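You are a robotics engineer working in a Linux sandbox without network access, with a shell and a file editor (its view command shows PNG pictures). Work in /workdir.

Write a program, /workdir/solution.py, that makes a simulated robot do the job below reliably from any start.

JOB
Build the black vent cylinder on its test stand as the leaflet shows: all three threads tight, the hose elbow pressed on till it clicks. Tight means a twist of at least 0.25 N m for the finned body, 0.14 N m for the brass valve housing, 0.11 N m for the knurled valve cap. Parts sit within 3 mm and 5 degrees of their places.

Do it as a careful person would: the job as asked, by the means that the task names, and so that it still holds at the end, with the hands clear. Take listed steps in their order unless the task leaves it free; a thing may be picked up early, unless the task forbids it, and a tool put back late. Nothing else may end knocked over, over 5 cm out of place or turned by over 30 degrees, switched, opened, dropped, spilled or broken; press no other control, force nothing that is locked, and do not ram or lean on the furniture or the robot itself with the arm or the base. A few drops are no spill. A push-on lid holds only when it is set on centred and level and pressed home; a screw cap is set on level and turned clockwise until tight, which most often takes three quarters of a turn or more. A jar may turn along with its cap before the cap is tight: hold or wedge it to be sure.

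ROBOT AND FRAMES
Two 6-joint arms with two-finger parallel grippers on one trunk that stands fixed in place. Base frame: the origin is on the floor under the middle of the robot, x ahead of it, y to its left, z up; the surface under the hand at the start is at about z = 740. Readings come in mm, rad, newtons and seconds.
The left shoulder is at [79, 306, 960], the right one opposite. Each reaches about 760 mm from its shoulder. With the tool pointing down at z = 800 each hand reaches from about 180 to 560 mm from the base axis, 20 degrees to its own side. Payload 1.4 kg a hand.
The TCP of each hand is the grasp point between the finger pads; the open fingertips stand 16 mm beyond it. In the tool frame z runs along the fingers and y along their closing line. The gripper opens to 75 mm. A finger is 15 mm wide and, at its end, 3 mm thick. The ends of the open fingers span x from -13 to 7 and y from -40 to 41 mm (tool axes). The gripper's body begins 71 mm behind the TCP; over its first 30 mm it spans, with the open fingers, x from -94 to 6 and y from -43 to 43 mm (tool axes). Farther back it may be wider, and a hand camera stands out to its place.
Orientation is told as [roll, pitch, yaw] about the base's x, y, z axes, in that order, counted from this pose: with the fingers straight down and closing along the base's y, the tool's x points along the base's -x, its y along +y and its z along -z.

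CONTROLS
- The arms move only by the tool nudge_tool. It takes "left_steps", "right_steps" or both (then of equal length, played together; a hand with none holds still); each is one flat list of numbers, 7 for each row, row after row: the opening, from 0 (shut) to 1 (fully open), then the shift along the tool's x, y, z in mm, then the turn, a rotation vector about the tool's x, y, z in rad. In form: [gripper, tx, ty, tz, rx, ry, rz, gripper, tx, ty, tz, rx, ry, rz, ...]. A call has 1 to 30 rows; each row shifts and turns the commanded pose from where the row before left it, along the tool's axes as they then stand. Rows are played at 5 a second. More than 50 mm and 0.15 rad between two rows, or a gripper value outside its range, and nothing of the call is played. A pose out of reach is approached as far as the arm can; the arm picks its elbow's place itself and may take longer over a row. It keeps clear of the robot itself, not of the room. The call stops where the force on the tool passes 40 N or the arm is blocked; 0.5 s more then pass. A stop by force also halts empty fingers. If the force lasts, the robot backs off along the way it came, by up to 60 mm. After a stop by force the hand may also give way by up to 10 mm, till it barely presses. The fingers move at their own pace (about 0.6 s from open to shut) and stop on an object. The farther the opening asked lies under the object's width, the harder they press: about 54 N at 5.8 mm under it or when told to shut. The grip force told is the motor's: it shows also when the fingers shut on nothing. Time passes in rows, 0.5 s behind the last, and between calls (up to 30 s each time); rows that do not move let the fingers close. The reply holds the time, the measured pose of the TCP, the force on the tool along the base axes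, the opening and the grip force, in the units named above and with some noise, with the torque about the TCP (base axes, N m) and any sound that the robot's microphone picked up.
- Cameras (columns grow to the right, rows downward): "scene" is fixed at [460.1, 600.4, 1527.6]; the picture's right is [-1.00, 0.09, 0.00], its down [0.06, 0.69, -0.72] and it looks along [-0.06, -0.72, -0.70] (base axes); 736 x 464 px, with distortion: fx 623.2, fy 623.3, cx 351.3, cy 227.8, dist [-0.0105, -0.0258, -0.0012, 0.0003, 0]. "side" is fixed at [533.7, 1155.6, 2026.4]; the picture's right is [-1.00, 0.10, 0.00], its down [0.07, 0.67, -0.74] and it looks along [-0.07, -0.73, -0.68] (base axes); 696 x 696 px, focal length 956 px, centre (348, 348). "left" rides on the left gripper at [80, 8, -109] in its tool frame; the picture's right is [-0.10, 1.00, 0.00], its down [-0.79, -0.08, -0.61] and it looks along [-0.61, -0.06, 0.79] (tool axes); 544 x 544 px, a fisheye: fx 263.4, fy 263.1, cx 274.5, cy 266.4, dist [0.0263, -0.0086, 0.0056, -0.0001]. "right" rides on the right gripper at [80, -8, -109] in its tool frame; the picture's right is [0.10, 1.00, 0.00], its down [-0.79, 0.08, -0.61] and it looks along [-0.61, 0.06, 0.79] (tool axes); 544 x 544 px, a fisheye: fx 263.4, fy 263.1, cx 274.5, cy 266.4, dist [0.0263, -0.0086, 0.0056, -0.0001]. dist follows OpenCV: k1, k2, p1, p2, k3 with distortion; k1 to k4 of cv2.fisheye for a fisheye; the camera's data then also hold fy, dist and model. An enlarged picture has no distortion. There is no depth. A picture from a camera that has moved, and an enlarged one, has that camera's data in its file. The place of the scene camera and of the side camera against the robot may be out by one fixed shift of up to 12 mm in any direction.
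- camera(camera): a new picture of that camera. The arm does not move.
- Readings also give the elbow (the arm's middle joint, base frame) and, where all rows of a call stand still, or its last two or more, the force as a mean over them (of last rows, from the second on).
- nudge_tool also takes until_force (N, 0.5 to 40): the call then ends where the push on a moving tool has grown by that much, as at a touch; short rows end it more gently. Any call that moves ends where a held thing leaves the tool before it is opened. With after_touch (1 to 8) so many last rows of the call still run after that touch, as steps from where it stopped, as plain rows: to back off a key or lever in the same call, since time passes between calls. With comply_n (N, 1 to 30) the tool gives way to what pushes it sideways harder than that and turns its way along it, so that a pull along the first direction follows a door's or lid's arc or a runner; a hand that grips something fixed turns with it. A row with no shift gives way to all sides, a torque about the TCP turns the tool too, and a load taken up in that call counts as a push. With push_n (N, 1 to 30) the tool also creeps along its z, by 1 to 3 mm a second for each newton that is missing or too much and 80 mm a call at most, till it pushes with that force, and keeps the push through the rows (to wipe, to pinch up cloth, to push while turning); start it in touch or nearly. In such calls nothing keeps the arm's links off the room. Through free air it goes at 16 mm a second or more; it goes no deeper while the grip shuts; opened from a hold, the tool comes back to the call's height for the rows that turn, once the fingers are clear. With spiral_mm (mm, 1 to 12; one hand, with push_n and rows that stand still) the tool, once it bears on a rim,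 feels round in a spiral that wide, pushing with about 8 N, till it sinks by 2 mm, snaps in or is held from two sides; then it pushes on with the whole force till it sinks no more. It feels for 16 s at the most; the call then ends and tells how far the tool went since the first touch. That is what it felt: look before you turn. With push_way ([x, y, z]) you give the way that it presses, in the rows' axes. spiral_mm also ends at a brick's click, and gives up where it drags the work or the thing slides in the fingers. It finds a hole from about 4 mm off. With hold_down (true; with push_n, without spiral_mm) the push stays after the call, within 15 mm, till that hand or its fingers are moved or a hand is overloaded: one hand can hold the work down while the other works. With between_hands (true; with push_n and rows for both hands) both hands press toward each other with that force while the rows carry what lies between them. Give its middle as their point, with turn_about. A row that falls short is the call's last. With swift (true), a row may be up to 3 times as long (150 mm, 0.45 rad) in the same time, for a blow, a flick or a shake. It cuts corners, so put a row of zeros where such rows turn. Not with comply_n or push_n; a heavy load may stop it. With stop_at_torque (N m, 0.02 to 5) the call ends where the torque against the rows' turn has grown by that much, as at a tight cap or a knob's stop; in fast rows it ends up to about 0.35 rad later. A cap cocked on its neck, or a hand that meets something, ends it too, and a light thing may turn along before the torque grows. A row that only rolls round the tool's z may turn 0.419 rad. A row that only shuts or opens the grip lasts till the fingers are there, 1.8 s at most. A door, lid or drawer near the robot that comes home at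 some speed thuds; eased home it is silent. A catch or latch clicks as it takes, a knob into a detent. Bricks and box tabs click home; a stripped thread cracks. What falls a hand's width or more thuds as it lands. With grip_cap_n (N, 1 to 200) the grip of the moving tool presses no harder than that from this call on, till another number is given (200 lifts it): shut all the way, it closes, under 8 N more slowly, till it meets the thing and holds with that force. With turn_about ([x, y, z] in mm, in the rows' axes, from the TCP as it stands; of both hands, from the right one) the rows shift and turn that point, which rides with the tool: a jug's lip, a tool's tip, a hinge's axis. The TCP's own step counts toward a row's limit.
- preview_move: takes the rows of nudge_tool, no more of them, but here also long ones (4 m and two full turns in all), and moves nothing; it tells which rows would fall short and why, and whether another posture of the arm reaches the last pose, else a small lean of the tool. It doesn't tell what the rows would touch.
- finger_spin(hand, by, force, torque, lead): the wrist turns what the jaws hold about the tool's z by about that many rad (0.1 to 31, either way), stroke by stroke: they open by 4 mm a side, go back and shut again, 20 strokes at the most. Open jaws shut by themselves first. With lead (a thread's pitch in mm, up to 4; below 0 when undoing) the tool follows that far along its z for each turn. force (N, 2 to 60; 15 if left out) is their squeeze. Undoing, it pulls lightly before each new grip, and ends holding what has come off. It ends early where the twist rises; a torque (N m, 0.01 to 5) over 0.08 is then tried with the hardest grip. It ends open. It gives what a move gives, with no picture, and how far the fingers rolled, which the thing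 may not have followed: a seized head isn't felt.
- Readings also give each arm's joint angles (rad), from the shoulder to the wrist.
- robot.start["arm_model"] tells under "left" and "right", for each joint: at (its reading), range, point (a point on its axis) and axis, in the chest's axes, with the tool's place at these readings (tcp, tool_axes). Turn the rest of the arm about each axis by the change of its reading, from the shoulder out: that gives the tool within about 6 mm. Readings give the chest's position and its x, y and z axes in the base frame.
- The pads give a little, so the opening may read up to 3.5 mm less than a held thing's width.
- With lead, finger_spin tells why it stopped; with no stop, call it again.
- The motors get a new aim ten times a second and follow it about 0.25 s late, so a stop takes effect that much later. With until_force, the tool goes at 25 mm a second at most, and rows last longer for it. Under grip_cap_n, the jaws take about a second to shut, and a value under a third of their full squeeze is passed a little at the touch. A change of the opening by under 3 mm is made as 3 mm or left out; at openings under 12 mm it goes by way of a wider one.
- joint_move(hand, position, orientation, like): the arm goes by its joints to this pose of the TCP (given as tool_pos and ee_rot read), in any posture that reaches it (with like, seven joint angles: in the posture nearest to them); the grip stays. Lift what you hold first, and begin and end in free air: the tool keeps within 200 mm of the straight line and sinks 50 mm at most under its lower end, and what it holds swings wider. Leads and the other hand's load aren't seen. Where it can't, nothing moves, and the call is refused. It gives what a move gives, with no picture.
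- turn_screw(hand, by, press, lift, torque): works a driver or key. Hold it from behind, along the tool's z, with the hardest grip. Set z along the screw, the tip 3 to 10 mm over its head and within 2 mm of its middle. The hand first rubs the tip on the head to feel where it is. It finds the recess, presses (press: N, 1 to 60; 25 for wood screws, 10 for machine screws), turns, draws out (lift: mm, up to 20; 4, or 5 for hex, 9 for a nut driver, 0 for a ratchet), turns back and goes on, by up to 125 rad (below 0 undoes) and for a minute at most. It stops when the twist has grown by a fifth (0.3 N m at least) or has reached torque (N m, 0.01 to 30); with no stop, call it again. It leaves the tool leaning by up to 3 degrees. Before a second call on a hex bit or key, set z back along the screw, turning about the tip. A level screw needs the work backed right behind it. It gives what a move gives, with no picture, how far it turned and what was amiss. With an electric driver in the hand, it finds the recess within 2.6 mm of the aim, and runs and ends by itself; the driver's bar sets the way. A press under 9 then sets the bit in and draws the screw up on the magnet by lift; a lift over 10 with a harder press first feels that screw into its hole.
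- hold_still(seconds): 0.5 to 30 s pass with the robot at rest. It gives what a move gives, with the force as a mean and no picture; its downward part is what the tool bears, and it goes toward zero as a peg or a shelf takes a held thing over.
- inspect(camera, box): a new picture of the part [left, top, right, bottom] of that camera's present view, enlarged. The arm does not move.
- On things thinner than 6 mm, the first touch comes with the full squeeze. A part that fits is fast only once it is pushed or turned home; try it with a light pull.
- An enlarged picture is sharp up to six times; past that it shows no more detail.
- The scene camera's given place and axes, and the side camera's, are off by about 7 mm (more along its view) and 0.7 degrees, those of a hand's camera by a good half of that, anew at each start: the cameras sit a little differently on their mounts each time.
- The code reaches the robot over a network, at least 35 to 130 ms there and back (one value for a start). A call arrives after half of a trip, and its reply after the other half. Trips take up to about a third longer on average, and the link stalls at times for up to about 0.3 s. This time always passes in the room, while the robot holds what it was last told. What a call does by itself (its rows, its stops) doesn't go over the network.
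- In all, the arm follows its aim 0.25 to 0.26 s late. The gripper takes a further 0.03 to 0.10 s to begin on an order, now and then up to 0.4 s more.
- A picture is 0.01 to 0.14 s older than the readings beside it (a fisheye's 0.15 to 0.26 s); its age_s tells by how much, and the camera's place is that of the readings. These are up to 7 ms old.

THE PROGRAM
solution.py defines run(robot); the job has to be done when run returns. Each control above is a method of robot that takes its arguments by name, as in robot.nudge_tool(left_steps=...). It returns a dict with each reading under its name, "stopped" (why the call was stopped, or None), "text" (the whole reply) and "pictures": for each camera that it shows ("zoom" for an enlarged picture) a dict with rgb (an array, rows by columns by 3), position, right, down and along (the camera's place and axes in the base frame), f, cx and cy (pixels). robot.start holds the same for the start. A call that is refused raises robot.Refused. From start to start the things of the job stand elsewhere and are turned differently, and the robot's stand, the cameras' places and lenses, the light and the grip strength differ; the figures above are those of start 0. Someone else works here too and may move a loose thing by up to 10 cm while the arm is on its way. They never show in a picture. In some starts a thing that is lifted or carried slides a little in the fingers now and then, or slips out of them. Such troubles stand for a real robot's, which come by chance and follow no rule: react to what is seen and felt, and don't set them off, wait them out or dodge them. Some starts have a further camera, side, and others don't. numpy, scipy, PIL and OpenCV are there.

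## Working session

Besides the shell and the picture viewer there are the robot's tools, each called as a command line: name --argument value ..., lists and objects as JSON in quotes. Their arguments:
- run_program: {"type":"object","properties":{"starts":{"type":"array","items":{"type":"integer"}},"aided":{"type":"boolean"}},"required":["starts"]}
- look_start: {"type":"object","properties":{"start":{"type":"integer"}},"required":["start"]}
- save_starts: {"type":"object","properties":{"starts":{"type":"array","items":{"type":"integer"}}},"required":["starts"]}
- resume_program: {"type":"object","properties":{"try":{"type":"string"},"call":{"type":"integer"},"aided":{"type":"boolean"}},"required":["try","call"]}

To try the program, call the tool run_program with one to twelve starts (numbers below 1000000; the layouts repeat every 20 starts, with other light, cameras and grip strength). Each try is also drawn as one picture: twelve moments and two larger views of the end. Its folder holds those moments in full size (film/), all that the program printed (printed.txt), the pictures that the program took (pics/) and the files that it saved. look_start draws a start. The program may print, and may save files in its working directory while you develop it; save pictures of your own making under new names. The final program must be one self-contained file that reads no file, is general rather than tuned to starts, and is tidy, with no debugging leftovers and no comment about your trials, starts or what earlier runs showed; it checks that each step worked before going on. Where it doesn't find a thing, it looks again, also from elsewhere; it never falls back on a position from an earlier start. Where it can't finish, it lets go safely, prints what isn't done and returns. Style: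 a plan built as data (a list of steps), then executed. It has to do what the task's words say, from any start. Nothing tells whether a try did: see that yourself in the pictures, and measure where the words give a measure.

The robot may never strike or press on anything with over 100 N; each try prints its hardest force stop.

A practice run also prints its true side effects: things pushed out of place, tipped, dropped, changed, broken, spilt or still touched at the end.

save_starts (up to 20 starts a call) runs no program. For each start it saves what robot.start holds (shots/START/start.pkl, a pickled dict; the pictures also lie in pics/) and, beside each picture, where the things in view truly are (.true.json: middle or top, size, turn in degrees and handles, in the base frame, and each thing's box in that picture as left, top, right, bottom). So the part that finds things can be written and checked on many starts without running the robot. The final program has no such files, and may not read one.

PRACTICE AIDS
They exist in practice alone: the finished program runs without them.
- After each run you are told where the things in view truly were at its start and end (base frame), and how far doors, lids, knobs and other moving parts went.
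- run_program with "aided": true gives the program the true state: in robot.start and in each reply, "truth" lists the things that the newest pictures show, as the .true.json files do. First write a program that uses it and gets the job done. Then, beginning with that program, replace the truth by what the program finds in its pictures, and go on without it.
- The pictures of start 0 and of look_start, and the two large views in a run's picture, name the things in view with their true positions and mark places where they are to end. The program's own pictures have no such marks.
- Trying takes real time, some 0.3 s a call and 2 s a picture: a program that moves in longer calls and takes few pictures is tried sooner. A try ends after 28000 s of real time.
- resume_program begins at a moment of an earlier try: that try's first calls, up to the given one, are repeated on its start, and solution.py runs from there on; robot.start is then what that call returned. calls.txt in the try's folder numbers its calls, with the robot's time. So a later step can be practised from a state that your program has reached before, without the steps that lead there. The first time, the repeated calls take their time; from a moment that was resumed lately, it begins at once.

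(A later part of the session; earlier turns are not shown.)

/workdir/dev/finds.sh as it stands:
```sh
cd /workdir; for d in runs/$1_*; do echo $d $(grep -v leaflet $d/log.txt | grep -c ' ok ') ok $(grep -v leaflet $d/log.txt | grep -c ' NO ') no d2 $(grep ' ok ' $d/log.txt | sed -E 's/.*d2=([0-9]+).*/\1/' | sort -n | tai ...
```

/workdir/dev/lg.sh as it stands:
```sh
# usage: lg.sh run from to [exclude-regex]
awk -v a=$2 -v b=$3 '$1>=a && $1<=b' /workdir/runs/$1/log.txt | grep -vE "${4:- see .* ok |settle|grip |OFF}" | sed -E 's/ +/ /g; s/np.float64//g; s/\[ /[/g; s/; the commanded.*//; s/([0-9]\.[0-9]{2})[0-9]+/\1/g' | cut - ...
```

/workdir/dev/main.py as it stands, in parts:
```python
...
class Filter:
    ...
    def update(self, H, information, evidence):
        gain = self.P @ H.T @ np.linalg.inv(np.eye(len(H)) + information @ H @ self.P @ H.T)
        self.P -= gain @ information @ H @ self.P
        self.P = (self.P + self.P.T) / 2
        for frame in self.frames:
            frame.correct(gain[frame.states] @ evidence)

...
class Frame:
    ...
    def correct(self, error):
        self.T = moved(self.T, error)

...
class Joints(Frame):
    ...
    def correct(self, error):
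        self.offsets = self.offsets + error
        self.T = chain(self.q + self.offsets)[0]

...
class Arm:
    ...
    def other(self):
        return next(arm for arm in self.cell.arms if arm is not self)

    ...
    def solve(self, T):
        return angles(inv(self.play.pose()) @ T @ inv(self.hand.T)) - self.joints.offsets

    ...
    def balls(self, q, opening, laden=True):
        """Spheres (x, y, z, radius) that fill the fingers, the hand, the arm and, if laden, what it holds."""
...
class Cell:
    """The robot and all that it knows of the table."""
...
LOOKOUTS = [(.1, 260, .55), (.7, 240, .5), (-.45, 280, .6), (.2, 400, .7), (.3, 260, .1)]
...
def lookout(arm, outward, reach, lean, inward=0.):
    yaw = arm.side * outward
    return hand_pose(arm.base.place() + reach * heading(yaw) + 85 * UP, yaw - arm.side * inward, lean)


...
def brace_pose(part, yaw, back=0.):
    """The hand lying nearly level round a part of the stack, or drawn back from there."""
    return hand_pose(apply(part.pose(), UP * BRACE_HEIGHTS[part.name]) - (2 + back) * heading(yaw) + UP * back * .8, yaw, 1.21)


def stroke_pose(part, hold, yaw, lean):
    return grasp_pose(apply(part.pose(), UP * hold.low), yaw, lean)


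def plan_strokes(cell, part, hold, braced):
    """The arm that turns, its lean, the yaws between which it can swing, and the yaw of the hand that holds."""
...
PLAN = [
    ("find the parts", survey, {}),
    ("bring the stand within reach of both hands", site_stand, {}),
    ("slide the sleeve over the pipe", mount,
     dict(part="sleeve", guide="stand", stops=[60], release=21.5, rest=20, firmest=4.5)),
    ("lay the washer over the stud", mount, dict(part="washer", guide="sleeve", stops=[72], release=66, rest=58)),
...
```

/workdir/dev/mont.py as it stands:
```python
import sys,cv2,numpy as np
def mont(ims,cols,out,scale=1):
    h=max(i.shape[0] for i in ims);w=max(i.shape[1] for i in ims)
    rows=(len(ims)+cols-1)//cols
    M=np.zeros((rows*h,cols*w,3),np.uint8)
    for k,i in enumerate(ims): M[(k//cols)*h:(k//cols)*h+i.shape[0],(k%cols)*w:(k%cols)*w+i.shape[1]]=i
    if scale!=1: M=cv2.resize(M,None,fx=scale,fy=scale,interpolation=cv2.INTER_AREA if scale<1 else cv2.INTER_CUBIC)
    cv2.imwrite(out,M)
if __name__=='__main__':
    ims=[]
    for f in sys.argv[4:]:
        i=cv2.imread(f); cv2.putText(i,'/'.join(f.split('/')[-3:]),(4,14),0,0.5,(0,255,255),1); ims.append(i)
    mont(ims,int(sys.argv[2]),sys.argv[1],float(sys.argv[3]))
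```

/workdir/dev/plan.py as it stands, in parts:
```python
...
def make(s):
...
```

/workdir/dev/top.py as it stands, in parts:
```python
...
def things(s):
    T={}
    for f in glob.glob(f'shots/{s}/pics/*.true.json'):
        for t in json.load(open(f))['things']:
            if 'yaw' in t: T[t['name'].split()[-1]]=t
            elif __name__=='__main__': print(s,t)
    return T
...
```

```bash
cd /workdir; sh dev/lg.sh 034_start4 140 480 " see .* ok |settle" | grep -v "suppose\|FIND\|NO q" | cut -c1-150 | head -70
```

```text
 188 74 DBG 1 side 0.39 0.18
 189 74 DBG 1 right 0.43 0.09
 189 74 < read_label -120 -120.0
 189 74 >> site_stand 
 198 74 >> set_aside sleeve
 198 74 >> pick ('right', 'sleeve', 'lean 0.50 r 531')
 212 106 grip right 52.8
 213 108 OFF right [-5. -3.6 -12.7 -0.6 2. -0.1] q [0.6 0.9 1.1 0.7 0.4 0.7] sag [3 4 16 -12 5 0]
 218 109 < pick [18.6 0.1 44.5] lean 28.6 roll 0.2 w 52.8 meant [19.3 -0. 45.2]
 218 109 >> set_down 
 259 132 >> slide_stand (array([678.5, -104.5, 740. ]), array([498.5, -124.5, 740. ]))
 274 153 grip right 38.8
 275 155 ! stopped in row 4 (right hand): the arm was blocked
 275 155 TEXT stopped in row 4 (right hand): the arm was blocked
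 275 155 TROUBLE in slide_stand the right arm was stopped: stopped in row 4 (right hand): the arm was blocked
 275 155 TROUBLE in site_stand the right arm was stopped: stopped in row 4 (right hand): the arm was blocked
 275 155 >> recover 
 279 163 >> site_stand 
 289 164 >> slide_stand (array([678.2, -104.9, 740. ]), array([498.2, -124.9, 740. ]))
 304 183 grip right 38.8
 305 185 ! stopped in row 4 (right hand): the arm was blocked
 305 185 TROUBLE in slide_stand the right arm was stopped: stopped in row 4 (right hand): the arm was blocked
 305 185 TROUBLE in site_stand the right arm was stopped: stopped in row 4 (right hand): the arm was blocked
 305 185 >> recover 
 309 194 >> site_stand 
 319 195 >> slide_stand (array([677.5, -105.1, 740. ]), array([507.5, -125.1, 740. ]))
 336 216 grip right 38.8
 337 217 OFF right [-16.1 -19.4 -53.9 -2.7 6.4 -2.4] q [0.3 1.1 1.2 0. -0.2 -0.2] sag [5 10 -11 0 -1 0]
 338 218 OFF right [-12.6 -22.2 -45.2 -2.7 5.1 -3.1] q [0.3 1. 1.3 -0.1 -0.2 -0.2] sag [5 10 -11 0 -1 0]
 339 220 OFF right [-5.2 -25.7 -39.3 -2.9 3.9 -3.9] q [0.3 0.9 1.4 -0.1 -0.1 -0.2] sag [5 10 -11 0 -1 0]
 340 221 OFF right [-0.6 -29. -33.6 -3.1 2.5 -4.5] q [0.3 0.9 1.4 -0.1 -0.1 -0.2] sag [5 10 -11 0 -1 0]
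 341 222 OFF right [2.8 -27.2 -25.5 -2.8 1.3 -4.2] q [0.3 0.9 1.6 -0.2 -0.1 -0.2] sag [5 10 -11 0 -1 0]
 342 224 OFF right [6.4 -27.1 -20.4 -3. 0.4 -4.2] q [0.3 0.8 1.7 -0.2 -0.1 -0.2] sag [5 10 -11 0 -1 0]
 343 225 OFF right [8.9 -23. -14. -2.6 -0.5 -4. ] q [0.3 0.8 1.8 -0.3 -0.1 -0.2] sag [5 10 -11 0 -1 0]
 345 228 OFF right [8.9 -1. -3. -0. -1.5 -0.9] q [0.3 0.7 2. -0.4 -0.1 -0.2] sag [5 10 -11 0 -1 0]
 346 229 OFF right [16.3 -13. -0.9 -1.8 -2.6 -2.4] q [0.4 0.6 2.1 -0.4 -0.1 -0.2] sag [5 10 -11 0 -1 0]
 349 233 < slide_stand [509.2 -120.9 740. ]
 360 238 >> mount sleeve cpu 32
 369 238 >> pick ('right', 'sleeve', 'lean 0.30 r 392')
 386 259 grip right 52.9
 387 260 OFF right [-6.4 1.3 -9.1 0.4 1.5 -0.4] q [-0.2 0.5 1.8 0.5 0. -0. ] sag [0 10 -8 4 1 -5]
 391 262 < pick [11.3 0.1 46.7] lean 17.2 roll -0.0 w 52.9 meant [11.3 -0. 47.8]
 402 271 < watch [1. 2.4 88.9] tilt [-0.1 -0.7] guide [0. 0.] in hand [11.2 0.1 46.8] lean 17.2 roll 0.0 w 52.9
 415 278 < watch [-0.4 -0.1 68.9] tilt [0. -0.] guide [0. 0.] in hand [11.2 0.1 47. ] lean 17.2 roll 0.0 w 52.9
 431 286 < watch [0. -1.4 61.8] tilt [-0.1 0.1] guide [0. 0.] in hand [11.1 0.2 47.1] lean 17.2 roll -0.0 w 52.9
 432 289 < press ((2.5), 0.0) [-1. 0.1 62.4] tilt [0.2 0. ] F [0.8 0.7 -2.6]
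 433 290 < press ((2.5), 1.5) [2.9 -1.2 61.1] tilt [-0.6 0.3] F [5.4 2.5 -1.5]
 434 290 < press ((2.5), 0.5) [1.4 -0.2 61.3] tilt [-0.4 -0. ] F [-1.9 -0.5 -2.2]
 435 291 < press ((2.5), 2.0) [1.9 -0. 58.9] tilt [-0.2 0.1] F [0.7 0.2 -1.5]
 436 292 < press ((2.5), 1.0) [0.1 0.8 58.8] tilt [-0. -0.1] F [0.8 0.4 -1.6]
 437 293 < press ((2.5), 2.5) [0.5 -0.6 54.3] tilt [-0.1 0.2] F [-7.8 -3.4 -2.6]
 438 295 < press ((5.66), 1.5) [0. -0.3 50.8] tilt [-0. 0.1] F [0. -0.1 -0.9]
 439 296 < press ((8.0), 0.5) [-0.2 0. 47.2] tilt [0.1 -0. ] F [-0.7 -0.2 -2. ]
 440 297 < press ((8.0), 0) [-0.1 0.3 46. ] tilt [0.1 -0. ] F [-0.3 -0.5 -1.8]
 441 298 < press ((8.0), 0) [-0.6 -0.1 45.3] tilt [0.1 -0.1] F [-0.3 0.7 -1.9]
 442 299 < press ((8.0), 1.5) [0.4 -0.6 38.1] tilt [0.1 0.1] F [1. 0.6 -1.3]
 443 300 < press ((8.0), 0.5) [-0.4 -0.2 35.1] tilt [0.1 -0. ] F [-1.2 -0.3 -0.6]
 444 301 < press ((8.0), 0) [-0.3 0. 32.7] tilt [0. 0.] F [-1.5 -0.7 -2. ]
 445 302 < press ((8.0), 0) [-1.2 -0.9 31.2] tilt [0.1 -0. ] F [0.2 -1. 0.2]
 446 303 < press ((8.0), 0) [-0.4 0.3 30.4] tilt [0.1 -0. ] F [-0.5 -0.2 -1.3]
 447 304 < press ((8.0), 1.5) [0.2 -0.6 24.2] tilt [-0. -0.1] F [1.6 1. -1.2]
 448 305 < press ((2.66), 0.5) [-0.2 0.2 23.4] tilt [0.1 -0.2] F [1.6 0.3 -2.6]
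 449 306 < press ((2.5), 2.0) [0.9 -0.3 21.2] tilt [-0. 0.2] F [4.3 1.4 -2.1]
 458 307 < watch [0.5 -0.5 20.7] tilt [-0. 0.1] guide [0. 0.] in hand [11. 0.2 47.1] lean 17.2 roll -0.0 w 52.9
 470 314 < seated sleeve [0. -0.3 19. ] [0. -0.]
 470 314 >> mount washer cpu 38
```

```bash
cd /workdir; awk '$1>=1101' runs/034_start7/log.txt | grep "see elbow" | cut -c1-150; grep "< regrip" runs/034_start7/log.txt | tail -2; cd runs/034_start7; python ../../dev/mont.py /workdir/tmp/a.png 8 0.55 $(ls s11*_elbow_*.jpg | tail -24)
```

```text
1106  1058     see elbow   right ok q=0.70 sh=1.00 d2=1 w2=1 [-0.6 -0.8  1.1  0.2  0.3  0.1] err [ 2.6 -2.9 -0. ]
1110  1065     see elbow   right ok q=0.68 sh=1.00 d2=1 w2=1 [ 0.9 -0.2  0.1  0.  -0.7  0.2] err [ 2.2 -2.5 -0. ]
1114  1068     see elbow   right ok q=0.69 sh=1.00 d2=1 w2=0 [ 0.3  0.   0.  -0.  -0.6  0.1] err [ 2.2 -2.4 -0. ]
1117  1070     see elbow   right ok q=0.69 sh=1.00 d2=1 w2=1 [-0.1 -0.1  0.2 -0.2 -0.9  0.1] err [ 2.1 -2.4 -0. ]
1124  1078     see elbow   right ok q=0.54 sh=0.81 d2=10 w2=7 [-0.3  0.9  0.2 -4.4 -3.9 -0.1] err [ 2.6 -2.4  0.6]
1133  1088     see elbow   scene ok q=0.60 sh=0.25 d2=1 w2=1 [ 0.5 -0.3  0.2  1.   4.7  2.3] err [ 3.4 -0.8 -0.2]
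1134  1088     see elbow   side  ok q=0.78 sh=0.40 d2=5 w2=3 [-0.3  0.1 -0.5 -1.8 -0.5  2.6] err [ 3.3 -0.9 -0.1]
1135  1088     see elbow   left  NO q=0.45 sh=0.41 d2=2 w2=1 [-0.7  0.2 -0.5  0.9  2.7  0.1] err [ 3.3 -0.9 -0.1]
1136  1088     see elbow   right ok q=0.50 sh=0.82 d2=1 w2=1 [-0.1  0.  -0.2 -1.3 -1.3 -0.2] err [ 3.3 -1.  -0.2]
1147  1096     see elbow   scene ok q=0.53 sh=0.27 d2=0 w2=0 [0.2 0.1 0.2 0.5 2.2 1.5] err [ 3.2 -1.  -0.3]
1148  1096     see elbow   side  ok q=0.75 sh=0.41 d2=1 w2=1 [-0.2  0.5 -0.5 -1.2 -0.6  0.6] err [ 3.1 -0.9 -0.4]
1149  1096     see elbow   left  ok q=0.50 sh=0.38 d2=1 w2=1 [-0.1  0.1  1.8  0.  -2.   1.1] err [ 3.2 -1.  -0.3]
1150  1096     see elbow   right ok q=0.49 sh=0.83 d2=1 w2=1 [-0.1  0.2 -0.4 -0.8 -0.8 -0.1] err [ 3.2 -1.  -0.2]
1159  1102     see elbow   scene ok q=0.54 sh=0.28 d2=0 w2=0 [ 0.  -0.3 -0.2  0.5  1.5  0.9] err [ 3.8 -0.8 -0.6]
1160  1102     see elbow   side  ok q=0.69 sh=0.42 d2=0 w2=0 [-0.1  0.1 -0.2 -0.8 -0.2  0.2] err [ 3.8 -0.8 -0.6]
1161  1102     see elbow   left  ok q=0.52 sh=0.37 d2=1 w2=1 [-0.1  0.2  1.2  0.3 -0.5  0.6] err [ 3.9 -1.  -0.4]
1162  1102     see elbow   right ok q=0.50 sh=0.82 d2=0 w2=0 [-0.1 -0.1 -0.2 -0.4 -1.   0.1] err [ 3.9 -1.  -0.5]
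1172  1110     see elbow   scene ok q=0.52 sh=0.30 d2=1 w2=0 [ 0.1  0.4  0.1  0.4  0.2 -0.5] err [ 3.1 -0.4 -0.2]
1173  1110     see elbow   side  ok q=0.72 sh=0.42 d2=0 w2=0 [-0.2  0.3 -0.1 -0.6 -0.1  0.1] err [ 3.1 -0.3 -0.3]
1174  1110     see elbow   left  ok q=0.50 sh=0.41 d2=2 w2=1 [-0.  -0.4  0.7 -0.2 -3.   0.4] err [ 3.1 -0.3 -0.4]
1175  1110     see elbow   right ok q=0.49 sh=0.86 d2=1 w2=0 [ 0.   0.2 -0.7 -0.3  0.1 -0. ] err [ 3.1 -0.3 -0.3]
1189  1122     see elbow   scene ok q=0.67 sh=0.88 d2=0 w2=2 [ 0.1  0.2 -0.7 -0.4  6.5  5.8] err [ 3.1 -0.5 -0.9]
1190  1122     see elbow   side  ok q=0.79 sh=0.61 d2=0 w2=0 [-0.1 -0.1  0.9 -0.2  0.   0.1] err [ 3.2 -0.5 -0.8]
1191  1122     see elbow   left  ok q=0.69 sh=0.87 d2=1 w2=3 [-0.1 -0.1  2.1 -0.4 -3.2  0.8] err [ 3.2 -0.6 -0.9]
1192  1122     see elbow   right ok q=0.72 sh=0.90 d2=0 w2=0 [-0.1  0.1 -0.2 -0.   0.7 -0.3] err [ 3.2 -0.6 -0.8]
1060  1005   < regrip [-0.1 -0.1] [('ca', 113.0, 968.0), ('ho', -113.0, 935.0)]
1075  1026   < regrip [-0.  -0.2] [('ca', -22.0, 967.0), ('ho', -113.0, 935.0)]
```

View /workdir/tmp/a.png

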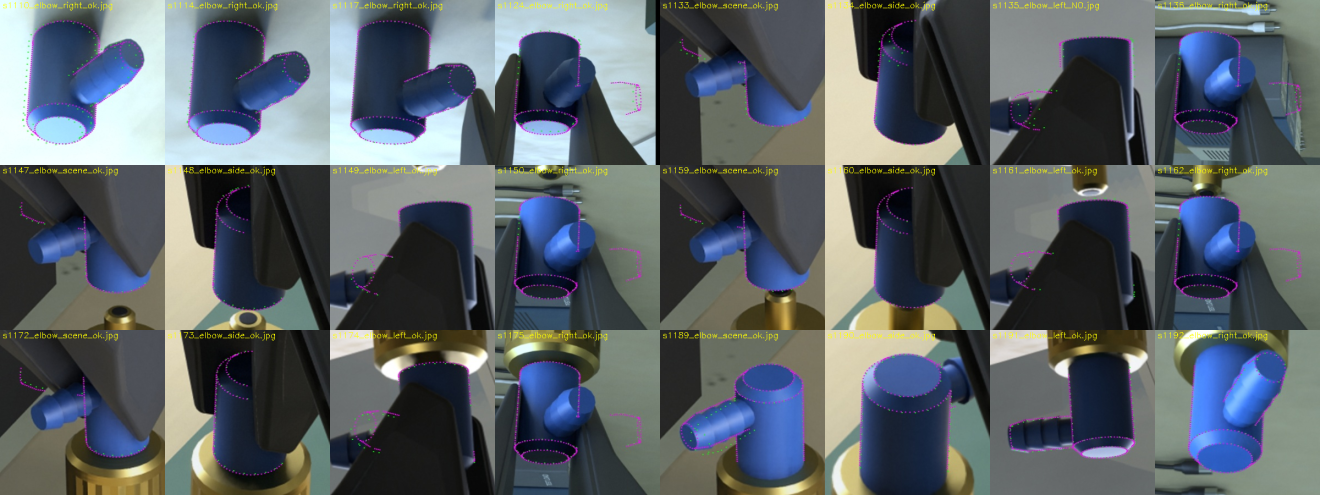

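```bash
cd /workdir; for s in 18 3 7 4 15 11 1 2; do echo "== $s"; grep -E ">> pick|< pick" runs/034_start$s/log.txt | sed -E 's/ +/ /g; s/\[ /[/g' | awk '{$1="";$2="";printf "%s", $0; if ($3=="<") print ""}' | tr -d "'(),>" | sed 's/pick//g; s/ \+/ /g' | awk -v s=$s 's==3||s==4||/washer/'; done; grep -h "heard" runs/034_start*/log.txt | sed 's/.*heard/heard/' | sort | uniq -c;  sh dev/lg.sh 034_start4 470 560 | cut -c1-130 | head -24
```

```text
== 18
 left washer lean 0.30 r 470 < [-1.7 0. 10.3] lean 16.9 roll -0.0 w 52.4 meant [0.1 0. 11.5]
== 3
 right housing lean 0.30 r 446 < [3.9 -0. 26. ] lean 16.7 roll 0.1 w 23.1 meant [5.1 0. 27.8]
 right sleeve lean 0.30 r 306 < [11.9 -0. 47.3] lean 17.4 roll 0.0 w 52.9 meant [11.3 0. 47.8]
 right sleeve lean 1.17 r 380 < [34.3 -0. 21.8] lean 67.0 roll -0.2 w 52.7 meant [34.9 0. 23.3]
 right washer lean 0.40 r 545 < [-2.1 -0.1 8.7] lean 22.5 roll -1.2 w 52.3 meant [0.6 -0. 11.8]
 right washer lean 0.30 r 376 right washer lean 0.30 r 411 < [1.2 -0.1 17.4] lean 17.2 roll -0.0 w 51.7 meant [1.9 -0. 17.4]
== 7
 left washer lean 0.30 r 485 < [-1.4 -0.1 9.5] lean 16.9 roll -0.7 w 52.2 meant [0.1 0. 11.5]
== 4
 right sleeve lean 0.50 r 531 < [18.6 0.1 44.5] lean 28.6 roll 0.2 w 52.8 meant [19.3 -0. 45.2]
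 right sleeve lean 0.30 r 392 < [11.3 0.1 46.7] lean 17.2 roll -0.0 w 52.9 meant [11.3 -0. 47.8]
 left washer lean 0.95 r 680 < [-0.3 0. 9.9] lean 54.3 roll 0.8 w 51.9 meant [2.5 0. 10.5]
 left washer lean 0.70 r 514 < [6.5 0.1 15.4] lean 40.2 roll 0.0 w 52.1 meant [5.8 0. 16.1]
 right body lean 0.50 r 537 < [43.2 0.1 89.1] lean 28.9 roll 0.1 w 57.0 meant [43.3 0. 89.1]
 right housing lean 0.50 r 314 < [9.5 -0. 28.2] lean 28.7 roll 0.0 w 23.0 meant [9.2 0. 26.8]
== 15
 left washer lean 0.30 r 413 < [-2.1 -0. 10. ] lean 17.0 roll 0.9 w 52.1 meant [0.1 0. 11.5]
== 11
 left washer lean 0.30 r 382 < [-0.8 0. 10.5] lean 17.1 roll -0.7 w 52.1 meant [0.1 -0. 11.5]
== 1
 left washer lean 0.65 r 615 < [2. -0.1 11.3] lean 37.0 roll -0.4 w 52.0 meant [1.8 0. 11.7]
== 2
 left washer lean 0.60 r 541 < [-0.6 0. 11.2] lean 33.8 roll -0.6 w 52.0 meant [1.6 -0. 11.8]
      1 heard: pop']
      3 heard: snap']
 470 314 < seated sleeve [0. -0.3 19. ] [0. -0.]
 470 314 >> mount washer cpu 38
 481 324 >> pick ('left', 'washer', 'lean 0.95 r 680')
 504 348 < pick [-0.3 0. 9.9] lean 54.3 roll 0.8 w 51.9 meant [2.5 0. 10.5]
 515 358 < watch [2.4 -0.9 105.4] tilt [0. -0.2] guide [-0.1 -0. ] in hand [-0.4 0.1 10.1] lean 54.5 roll 1.0 w 51.9
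 526 363 < watch [0.2 0.2 81.2] tilt [0.2 -0.2] guide [-0.1 -0. ] in hand [-0.4 0.1 10.1] lean 54.6 roll 1.1 w 51.9
 536 367 < watch [-0.4 0.1 74.4] tilt [-0.1 -0.1] guide [-0.1 -0. ] in hand [-0.4 0.1 10.1] lean 54.6 roll 1.1 w 51.9
 537 369 < press ((2.5), 0.0) [-0. 0.5 71.6] tilt [-0.1 0. ] F [0. 0.6 1.2]
 538 370 < press ((2.5), 0) [-1.3 0.1 68.3] tilt [-0.1 0.1] F [-2.5 2. 0.9]
 539 371 < press ((2.5), 0) [0.4 -0.3 67.3] tilt [-0.1 0.3] F [-2.1 1.1 1.2]
 540 372 < press ((2.5), 0) [0.2 -0.6 67.2] tilt [-0.1 0.3] F [0.7 1.3 2. ]
 541 373 < press ((2.5), 1.0) [0.8 -0.5 66.7] tilt [0. 0.] F [-3.9 2.3 2.1]
 542 374 < press ((2.5), 2.0) [-1. -0.4 66.4] tilt [0.3 0.1] F [4.3 -2. 2.3]
 543 375 < press ((2.5), 3.0) [-0.7 -0.3 65.9] tilt [0.3 -0. ] F [-0.5 0.2 4.2]
 544 379 < wiggle (3.0,) [0. -0.2 65.9] tilt [0.3 0.2] F [-1.3 1.3 4. ]
 552 380 < watch [-0.2 -0.7 66.7] tilt [0.3 0.4] guide [-0. -0.] in hand [-0.7 0.1 10.3] lean 54.4 roll 1.1 w 51.9
 553 382 < press ((2.5), 3.0) [0.7 -0.3 66.7] tilt [0.3 0. ] F [1.2 -0.9 4.2]
 554 385 < wiggle (3.0,) [-0.7 -0.7 66.6] tilt [0.3 0.1] F [-1. 0.3 4.6]
```

```bash
cd /workdir; for s in 7 11 15 18 1 2 4; do echo "== $s"; awk '/< turn .* tw /{a[n++%7]=$5"/"$9} /< seated/{if(n){printf "%s %s %s: ",$5,$8,$9; for(i=0;i<7;i++) printf "%s ",a[(n+i)%7]; print ""};n=0}' runs/034_start$s/log.txt; done; awk '$1>=400 && $1<=417' runs/034_start3/log.txt | cut -c1-140 | grep -v OFF
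```

```text
== 7
body -0. 62.2]: 0.30/0.00 0.30/0.05 0.30/-0.01 0.30/0.03 0.30/0.06 0.30/0.49 0.07/0.65 
housing 0. 113.7]: 0.30/0.00 0.30/0.04 0.30/-0.02 0.30/0.16 0.07/0.20 0.07/0.22 0.07/0.42 
cap 32.2] [0.: 0.30/0.01 0.30/-0.03 0.30/0.10 0.07/0.12 0.07/0.17 0.07/0.14 0.07/0.29 
== 11
body -0. 61.9]: 0.30/0.01 0.30/-0.02 0.30/0.01 0.30/0.26 0.07/0.26 0.07/0.39 0.07/0.57 
housing -0. 113.6]: 0.30/-0.03 0.30/0.02 0.30/0.02 0.30/0.20 0.07/0.19 0.07/0.23 0.07/0.36 
cap -0. 32.: 0.20/0.00 0.20/0.00 0.30/0.02 0.30/0.13 0.07/0.07 0.30/0.19 0.07/0.47 
== 15
body 62.6] [0.: 0.30/-0.01 0.30/0.01 0.30/0.00 0.30/0.06 0.30/0.03 0.30/0.48 0.07/0.75 
housing -0. 113.7]: 0.20/0.03 0.30/0.02 0.30/0.03 0.30/0.12 0.30/0.28 0.07/0.21 0.07/0.53 
cap -0. 32.]: 0.30/0.01 0.30/0.01 0.30/0.17 0.07/0.15 0.07/0.10 0.07/0.28 0.07/0.38 
== 18
body 0. 62.7]: 0.30/0.03 0.30/0.02 0.30/0.02 0.30/0.03 0.30/0.37 0.07/0.49 0.07/0.63 
housing 0. 113.4]: 0.30/0.03 0.21/0.03 0.20/0.02 0.30/0.17 0.07/0.21 0.07/0.25 0.07/0.48 
== 1
body 62.1] [-0.1: 0.20/-0.03 0.30/0.01 0.30/0.02 0.30/0.02 0.30/0.26 0.07/0.34 0.07/0.51 
== 2
body 62.1] [-0.2: 0.20/0.01 0.30/0.00 0.30/-0.02 0.30/0.04 0.30/0.43 0.07/0.49 0.07/0.62 
== 4
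body 0.2 62.3]: 0.30/-0.05 0.20/0.00 0.30/0.02 0.30/0.04 0.30/-0.01 0.30/0.32 0.07/0.52 
 401   322     settle right 2 [ 1.2  0.2 -0.3 -0.1 -0.  -0. ]
 403   323     see washer  right ok q=0.84 sh=1.00 d2=0 w2=0 [ 0.4 -0.1  0.  -0.1  0.2  0.3] err [ 2.  -1.4  0. ]
 404   324     settle right 1 [ 0.1 -0.4 -2.2 -0.2  0.1 -0. ]
 406   325     see washer  right ok q=0.81 sh=1.00 d2=1 w2=0 [-0.2 -0.2  0.2 -0.2  0.1  0.3] err [ 2.  -1.5  0. ]
 410   330     settle right 4 [-0.1 -0.3  0.1 -0.   0.1 -0.1]
 411   332     grip right 52.3
 414   335     see washer  scene ok q=0.75 sh=0.51 d2=0 w2=1 [-0.3  0.6  1.3 -0.8  0.7 -0.4] err [ 3.  -1.4 -0.5]
 415   335     see washer  side  ok q=0.59 sh=0.82 d2=14 w2=8 [-0.1  0.6 -0.   0.4 -2.1  2.3] err [ 2.9 -1.6 -0.9]
 416   335     see washer  left  ok q=0.92 sh=0.26 d2=3 w2=2 [ 0.2  1.6 -0.9  0.8  0.2  0.7] err [ 3.2 -1.7 -0.2]
 417   335     see washer  right ok q=0.71 sh=1.00 d2=35 w2=10 [-0.1  1.1 -0.5 -0.2  1.5  2.8] err [ 3.1 -1.3 -0.1]
 417   335   < pick [-2.1 -0.1  8.7] lean 22.5 roll -1.2 w 52.3 meant [ 0.6 -0.  11.8]
```

```bash
cd /workdir; for s in 7 11 15 18; do for p in poppet spring; do grep -B5 "< seated $p" runs/034_start$s/log.txt | grep "$p" | awk '{printf "%s %s %s %s %s | ",$4,$5,$6,$7,$8}'; echo; done; done
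cat > dev/t17.py <<'E'
import sys;sys.path.insert(0,'dev')
from main import *
import pickle,glob
def load(p):
    cell=Cell.__new__(Cell);u=pickle.Unpickler(open(glob.glob('runs/'+p+'*')[0],'rb'));u.persistent_load=lambda k:cell;cell.__dict__.update(u.load());return cell
for s in (1,2,4,18,7,11,15):
  for st in (5,7,11):
    try: cell=load('034_start%d/step%02d'%(s,st))
    except IndexError: continue
    A=PLAN[st][2];p,b=cell.things[A['part']],cell.things[A['braced']]
    for a in cell.arms: a.joints.q=a.solve(lookout(a,*LOOKOUTS[0]));a.joints.correct(0)
    t,l,y0,y1,y=plan_strokes(cell,p,A['hold'],b)
    ob=t.other.balls(t.other.solve(brace_pose(b,y)),57)
    out=[]
    for a in (y0,y0+.2,y0+.4,y0+.6,(y0+y1)/2,y1-.2,y1):
        B=t.balls(t.solve(stroke_pose(p,A['hold'],a,l)),26);D=cdist(B[:,:3],ob[:,:3])-B[:,3:]-ob[:,3];i,j=np.unravel_index(D.argmin(),D.shape);out.append('%3.0f(%d,%d)'%(D.min(),i,j))
    print(s,st,t.name,'%.2f %.1f..%.1f h %.1f'%(l,y0,y1,y),*out)
E
python dev/t17.py; awk '$1>=1156 && $1<=1166' runs/034_start18/log.txt | cut -c1-190; grep -m2 -A1 "meet the" runs/034_start2/log.txt | cut -c1-190; grep -m2 -A1 "meet the" runs/034_start4/log.txt | cut -c1-190
```

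```text
poppet scene ok q=0.86 sh=0.30 | poppet side ok q=0.83 sh=0.31 | poppet left ok q=0.77 sh=0.31 | poppet right ok q=0.71 sh=0.31 | seated poppet [ 0. -0.2 | 
spring scene ok q=0.64 sh=0.54 | spring side ok q=0.73 sh=0.55 | spring left ok q=0.51 sh=0.55 | spring right ok q=0.55 sh=0.55 | seated spring [ 0. -0. | 
poppet scene ok q=0.71 sh=0.31 | poppet left ok q=0.82 sh=0.32 | poppet right ok q=0.80 sh=0.31 | seated poppet [ 0. 0. | 
spring left ok q=0.52 sh=0.39 | spring scene ok q=0.49 sh=0.55 | spring left ok q=0.66 sh=0.54 | spring right NO q=0.35 sh=0.55 | seated spring [ 0. -0. | 
poppet scene ok q=0.76 sh=0.31 | poppet left ok q=0.80 sh=0.32 | poppet right ok q=0.79 sh=0.31 | seated poppet [-0.1 -0.1 23.6] | 
spring scene ok q=0.60 sh=0.51 | spring side ok q=0.77 sh=0.55 | spring left ok q=0.51 sh=0.55 | spring right ok q=0.64 sh=0.55 | seated spring [0. 0.1 5.1] | 
poppet scene ok q=0.77 sh=0.31 | poppet side ok q=0.76 sh=0.32 | poppet left ok q=0.82 sh=0.32 | poppet right ok q=0.85 sh=0.32 | seated poppet [-0.1 -0.1 23.7] | 
spring scene NO q=0.42 sh=0.55 | spring side ok q=0.64 sh=0.55 | spring left ok q=0.52 sh=0.54 | spring right NO q=0.35 sh=0.55 | seated spring [-0. -0. 4.7] | 
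1 5 right 0.45 -0.8..1.6 h -0.6  47(9,24)  49(9,24)  47(0,26)  45(0,25)  39(0,25)  38(0,25)  39(0,25)
1 7 right 0.38 -0.6..1.4 h -0.8  30(2,26)  28(2,25)  25(2,25)  23(2,25)  20(0,25)  20(0,25)  21(0,25)
2 5 right 0.31 -0.8..1.6 h -0.8  47(0,26)  45(0,25)  43(0,25)  41(0,25)  37(0,25)  38(0,25)  40(0,25)
2 7 right 0.45 -0.8..1.6 h -0.8  29(2,26)  27(2,26)  25(2,25)  23(2,25)  20(0,25)  22(0,25)  24(0,25)
4 5 right 0.38 -0.6..1.4 h -0.8  47(0,26)  45(0,26)  43(0,25)  41(0,25)  38(0,25)  37(0,25)  38(0,25)
4 7 right 0.45 -0.6..1.4 h -0.8  28(2,26)  26(2,25)  24(2,25)  22(2,25)  21(0,25)  19(0,25)  21(0,25)
18 5 left 0.38 -1.5..0.9 h 0.8  40(9,25)  39(9,25)  38(9,25)  37(9,25)  39(9,25)  48(9,24)  48(0,26)
18 7 left 0.45 -1.5..0.9 h 0.8  23(9,25)  21(9,25)  20(9,25)  19(9,25)  20(9,25)  28(11,24)  29(2,26)
18 11 left 0.45 -1.3..0.7 h 0.8  34(9,25)  33(9,25)  33(9,25)  32(9,25)  34(9,25)  41(9,25)  43(9,24)
7 5 left 0.17 -2.1..1.1 h 1.3  45(0,24)  47(0,24)  46(9,26)  44(9,25)  37(9,25)  43(9,25)  45(9,24)
7 7 left 0.24 -1.9..0.9 h 1.0  29(12,26)  27(12,25)  25(12,25)  23(9,25)  19(9,25)  30(9,25)  32(9,24)
7 11 left 0.31 -1.7..0.7 h 1.1  41(9,26)  39(9,25)  37(9,25)  35(9,25)  32(9,25)  37(9,25)  39(9,25)
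11 5 left 0.17 -1.7..1.5 h 0.8  41(9,25)  39(9,25)  38(9,25)  37(9,25)  39(9,25)  42(0,25)  40(0,25)
11 7 left 0.17 -1.7..1.5 h 1.1  26(12,25)  24(12,25)  22(12,25)  22(9,25)  19(9,25)  30(0,25)  27(0,25)
11 11 left 0.24 -1.5..1.3 h 1.1  38(9,25)  36(9,25)  34(9,25)  33(9,25)  33(9,25)  44(0,26)  42(0,25)
15 5 left 0.24 -1.7..0.7 h 0.9  42(9,25)  40(9,25)  39(9,25)  38(9,25)  37(9,25)  45(9,25)  47(9,24)
15 7 left 0.38 -1.7..0.7 h 0.9  25(9,25)  23(9,25)  21(9,25)  20(9,25)  20(9,25)  28(11,25)  30(11,24)
15 11 left 0.45 -1.5..0.5 h 0.9  36(9,25)  35(9,25)  34(9,25)  33(9,25)  34(9,25)  40(9,25)  42(9,24)
1156  1091    OFF left [ 1.8  2.3  7.  -0.9 -1.3  2.3] q [-0.3  0.6  0.9  1.3  0.3  1. ] sag [-3  4 -2 -4  1 17]
1156  1091   < turn 1.74 z 34.38 tw 0.04 Mz 0.10 0.02 w 24.8 [ 0.9  1.8 -1.6 -0.1 -0.4  1.3]
1160  1097     see cap     left  ok q=0.75 sh=1.00 d2=0 w2=0 [-0.1 -0.  -0.1  0.2 -1.9  1. ] err [-6.2 -2.1 -0.1]
1161  1098     settle left 1 [ 0.6 -0.1 -1.4  0.1  0.1 -0.3]
1162  1099     grip left 24.8
1162  1099   < regrip [-0.1 -0.2] [('ca', 24.0, 969.0), ('ho', 67.0, 935.0)]
1163  1100    OFF left [ 2.9  1.3  8.2 -0.5 -1.9  2.9] q [-0.4  0.6  1.   1.2 -0.4 -0.9] sag [-3  4 -2 -4  1 17]
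1163  1100   < turn 0.20 z 34.34 tw 0.05 Mz 0.11 0.01 w 24.8 [-0.2 -0.  -0.7  0.3 -0.1  1.6]
1164  1104    OFF left [ 1.   1.3  7.2 -0.9 -1.2  2.9] q [-0.3  0.6  0.9  1.3  0.3  1. ] sag [-3  4 -2 -4  1 17]
1164  1104   < turn 1.80 z 33.98 tw 0.02 Mz 0.08 0.04 w 24.8 [ 0.2  0.8 -1.3 -0.1 -0.2  1.8]
1166  1109    OFF left [-0.5  2.   3.6 -0.4 -0.3  2.1] q [-0.4  0.7  0.8  1.4 -0.4 -1.1] sag [-3  4 -2 -4  1 17]
 693   568    ! right hand out of reach, approached as far as the arm can: row 12 (row 12: the arm would meet the other arm; short by 1.0 mm and 0.087 rad)
 693   568   < turn 1.30 z 116.69 tw 0.03 Mz 0.08 -0.01 w 22.9 [0. 0. 0. 0. 0. 0.]
 694   569    ! right hand out of reach, approached as far as the arm can: row 1 (row 1: the arm would meet the other arm; short by 12.0 mm and 0.122 rad)
 694   569   < turn 0.00 z 116.69 tw -0.01 Mz 0.02 -0.04 w 22.9 [0. 0. 0. 0. 0. 0.]
1198   960    ! right hand out of reach, approached as far as the arm can: row 13 (row 13: the arm would meet the other arm; short by 1.0 mm and 0.105 rad)
1198   960   < turn 1.33 z 116.62 tw 0.01 Mz 0.11 -0.11 w 23.0 [0. 0. 0. 0. 0. 0.]
1199   961    ! right hand out of reach, approached as far as the arm can: row 1 (row 1: the arm would meet the other arm; short by 9.0 mm and 0.07 rad)
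1199   961   < turn 0.01 z 116.62 tw -0.02 Mz 0.05 -0.02 w 23.0 [0. 0. 0. 0. 0. 0.]
```

```bash
cd /workdir; grep -m1 -B6 -A3 "meet the" runs/034_start18/log.txt | cut -c1-190;  grep -m1 -B3 "meet the" runs/034_start2/log.txt | cut -c1-190; cat dev/ed.py; python - <<'E'
import sys;sys.path.insert(0,'dev')
from plan import *
c=make(3)
np.set_printoptions(precision=2)
for st in LOOKOUTS+[(.3,280,.3),(.3,240,.3)]: print(st,c.arms[0].solve(lookout(c.arms[0],*st)))
E
```

```text
 601   516     settle left 7 [1.2 1.6 0.3 0.2 0.3 0.3]
 602   517     grip left 23.1
 603   519    OFF left [ -4.2   1.5 -15.8   1.2   1.4  -0.1] q [-0.5  1.4  0.6  0.1 -0.   0. ] sag [  1  10  41 -21   2  -6]
 605   520     see housing scene ok q=0.77 sh=0.48 d2=6 w2=3 [-1.4  3.1 -1.   1.1  0.4 -0.4] err [-4.5 -1.9  0.9]
 606   520     see housing left  ok q=0.58 sh=0.86 d2=1 w2=0 [ 0.1  0.7 -0.6  0.1 -0.4  0.3] err [-4.8 -2.3  1.5]
 606   520   < pick [17.  -0.  19.4] lean 57.6 roll -0.2 w 23.1 meant [16.8 -0.  19.5]
 609   529    ! right hand out of reach, approached as far as the arm can: row 15 (row 15: the arm would meet the other arm; short by 4.0 mm and 0.0 rad)
 611   530     see body    scene ok q=0.65 sh=0.98 d2=2 w2=1 [ 0.2  0.6 -0.4 -0.   1.2  0.9] err [-4.5 -1.3 -0.2]
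 612   530     see body    side  ok q=0.60 sh=0.93 d2=1 w2=0 [-0.1  0.5  0.1 -0.3 -0.4 -0.2] err [-4.5 -1.2 -0.2]
 613   530     see body    left  ok q=0.52 sh=0.91 d2=3 w2=1 [ 1.3 -0.5 -0.2 -0.1 -0.6  0.3] err [-4.6 -1.  -0.3]
 691   564   < regrip [ 0.  -0.2] [('ho', 121.0, 939.0), ('bo', -138.0, 822.0)]
 692   565    OFF right [ 4.9  3.8 11.8  1.3 -2.3  0.7] q [ 0.4  0.5  1.3  1.  -0.2 -0.4] sag [-1 10 -2  6 -2 -4]
 692   565   < turn 0.20 z 116.95 tw -0.02 Mz 0.02 0.00 w 22.9 [0.2 0.8 0.1 0.2 0.  0.8]
 693   568    ! right hand out of reach, approached as far as the arm can: row 12 (row 12: the arm would meet the other arm; short by 1.0 mm and 0.087 rad)
import glob
def sub(old,new,count=1):
    hits=[f for f in sorted(glob.glob('/workdir/src/p*.py')) if old in open(f).read()]
    n=sum(open(f).read().count(old) for f in hits)
    assert n>=1 and (count==0 or n==count),('matches',n,old[:70])
    for f in hits:
        s=open(f).read().replace(old,new);open(f,'w').write(s)
def cut(start,end,new):
    hits=[f for f in sorted(glob.glob('/workdir/src/p*.py')) if start in open(f).read()]
    assert len(hits)==1,(hits,start);s=open(hits[0]).read();assert s.count(start)==1,start;a=s.index(start);b=s.index(end,a+1) if end else len(s)
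    open(hits[0],'w').write(s[:a]+new+s[b:])
(0.1, 260, 0.55) [ 0.1  -0.37  1.89  1.07  0.    0.  ]
(0.7, 240, 0.5) [ 0.7  -0.39  1.88  1.15 -0.   -0.  ]
(-0.45, 280, 0.6) [-0.45 -0.34  1.89  0.99 -0.   -0.  ]
(0.2, 400, 0.7) [0.2  0.01 1.64 0.78 0.   0.  ]
(0.3, 260, 0.1) [ 0.3   0.06  1.46  1.52 -0.   -0.  ]
(0.3, 280, 0.3) [ 0.3  -0.05  1.58  1.32  0.   -0.  ]
(0.3, 240, 0.3) [ 0.3  -0.2   1.71  1.34  0.    0.  ]
```

```bash
cd /workdir; awk '$1>=1166 && $1<=1176' runs/034_start18/log.txt | cut -c1-175
```

```text
1166  1109    OFF left [-0.5  2.   3.6 -0.4 -0.3  2.1] q [-0.4  0.7  0.8  1.4 -0.4 -1.1] sag [-3  4 -2 -4  1 17]
1168  1110     see cap     left  ok q=0.71 sh=1.00 d2=0 w2=0 [ 0.2  0.3  0.8 -0.1  1.1 -0.4] err [-4.9 -1.9  0. ]
1169  1111    OFF left [-0.8  2.3  0.2 -0.3  0.1  2.2] q [-0.4  0.7  0.8  1.4 -0.4 -1.1] sag [-3  4 -2 -4  1 17]
1169  1111     settle left 1 [ 0.3 -0.5  0.7 -0.  -0.2 -1.1]
1170  1112     grip left 24.8
1170  1112   < regrip [-0.1 -0.2] [('ca', -89.0, 969.0), ('ho', 67.0, 935.0)]
1171  1114    OFF left [ 3.3  1.6  7.7 -0.5 -1.7  3.4] q [-0.4  0.6  1.   1.2 -0.4 -0.9] sag [-3  4 -2 -4  1 17]
1171  1114   < turn 0.20 z 33.94 tw -0.04 Mz 0.02 0.00 w 24.8 [ 0.2  0.4 -1.1  0.3  0.1  2.2]
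1172  1118    OFF left [ 1.3  1.4  7.2 -0.9 -1.3  3.5] q [-0.3  0.6  0.9  1.3  0.3  1. ] sag [-3  4 -2 -4  1 17]
1172  1118   < turn 1.80 z 33.58 tw 0.05 Mz 0.11 0.03 w 24.8 [ 0.5  0.9 -1.4 -0.  -0.3  2.4]
1174  1122    OFF left [-0.5  2.6  3.8 -0.4 -0.5  2.6] q [-0.4  0.7  0.8  1.4 -0.4 -1.1] sag [-3  4 -2 -4  1 17]
1176  1124     see cap     left  ok q=0.72 sh=1.00 d2=0 w2=0 [ 0.3  0.1  0.2 -0.   2.1 -1.2] err [-6.1 -2.6 -0.4]
```

```bash
cd /workdir; awk '$1>=1177 && $1<=1183' runs/034_start18/log.txt | cut -c1-175
```

```text
1177  1125    OFF left [-0.3  2.3  5.  -0.4 -0.6  2.5] q [-0.4  0.7  0.8  1.4 -0.4 -1.1] sag [-3  4 -2 -4  1 17]
1178  1126    OFF left [ 0.   3.3  3.6 -0.2 -0.3  2.8] q [-0.4  0.7  0.8  1.4 -0.4 -1. ] sag [ -3   0  16 -21   6  36]
1178  1126     settle left 2 [-0.3 -1.2  0.1 -0.2 -0.1 -0.7]
1179  1127     grip left 24.8
1179  1127   < regrip [-0.1 -0.1] [('ca', 158.0, 969.0), ('ho', 67.0, 935.0)]
1180  1128    ! left hand out of reach, approached as far as the arm can: row 1 (row 1: the arm would meet the other arm; short by 4.0 mm and 0.052 rad)
1180  1128   < turn 0.04 z 33.57 tw 0.03 Mz 0.10 -0.04 w 24.8 [0. 0. 0. 0. 0. 0.]
1181  1129    ! left hand out of reach, approached as far as the arm can: row 1 (row 1: the arm would meet the other arm; short by 6.0 mm and 0.087 rad)
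1181  1129   < turn 0.00 z 33.57 tw -0.02 Mz 0.04 -0.04 w 24.8 [0. 0. 0. 0. 0. 0.]
1182  1129    ! left hand out of reach, approached as far as the arm can: row 1 (row 1: the arm would meet the other arm; short by 6.0 mm and 0.087 rad)
1182  1129   < turn -0.00 z 33.57 tw -0.04 Mz 0.02 0.01 w 24.8 [0. 0. 0. 0. 0. 0.]
1183  1130    ! left hand out of reach, approached as far as the arm can: row 1 (row 1: the arm would meet the other arm; short by 6.0 mm and 0.087 rad)
1183  1130   < turn 0.00 z 33.57 tw 0.00 Mz 0.06 -0.01 w 24.8 [0. 0. 0. 0. 0. 0.]
```

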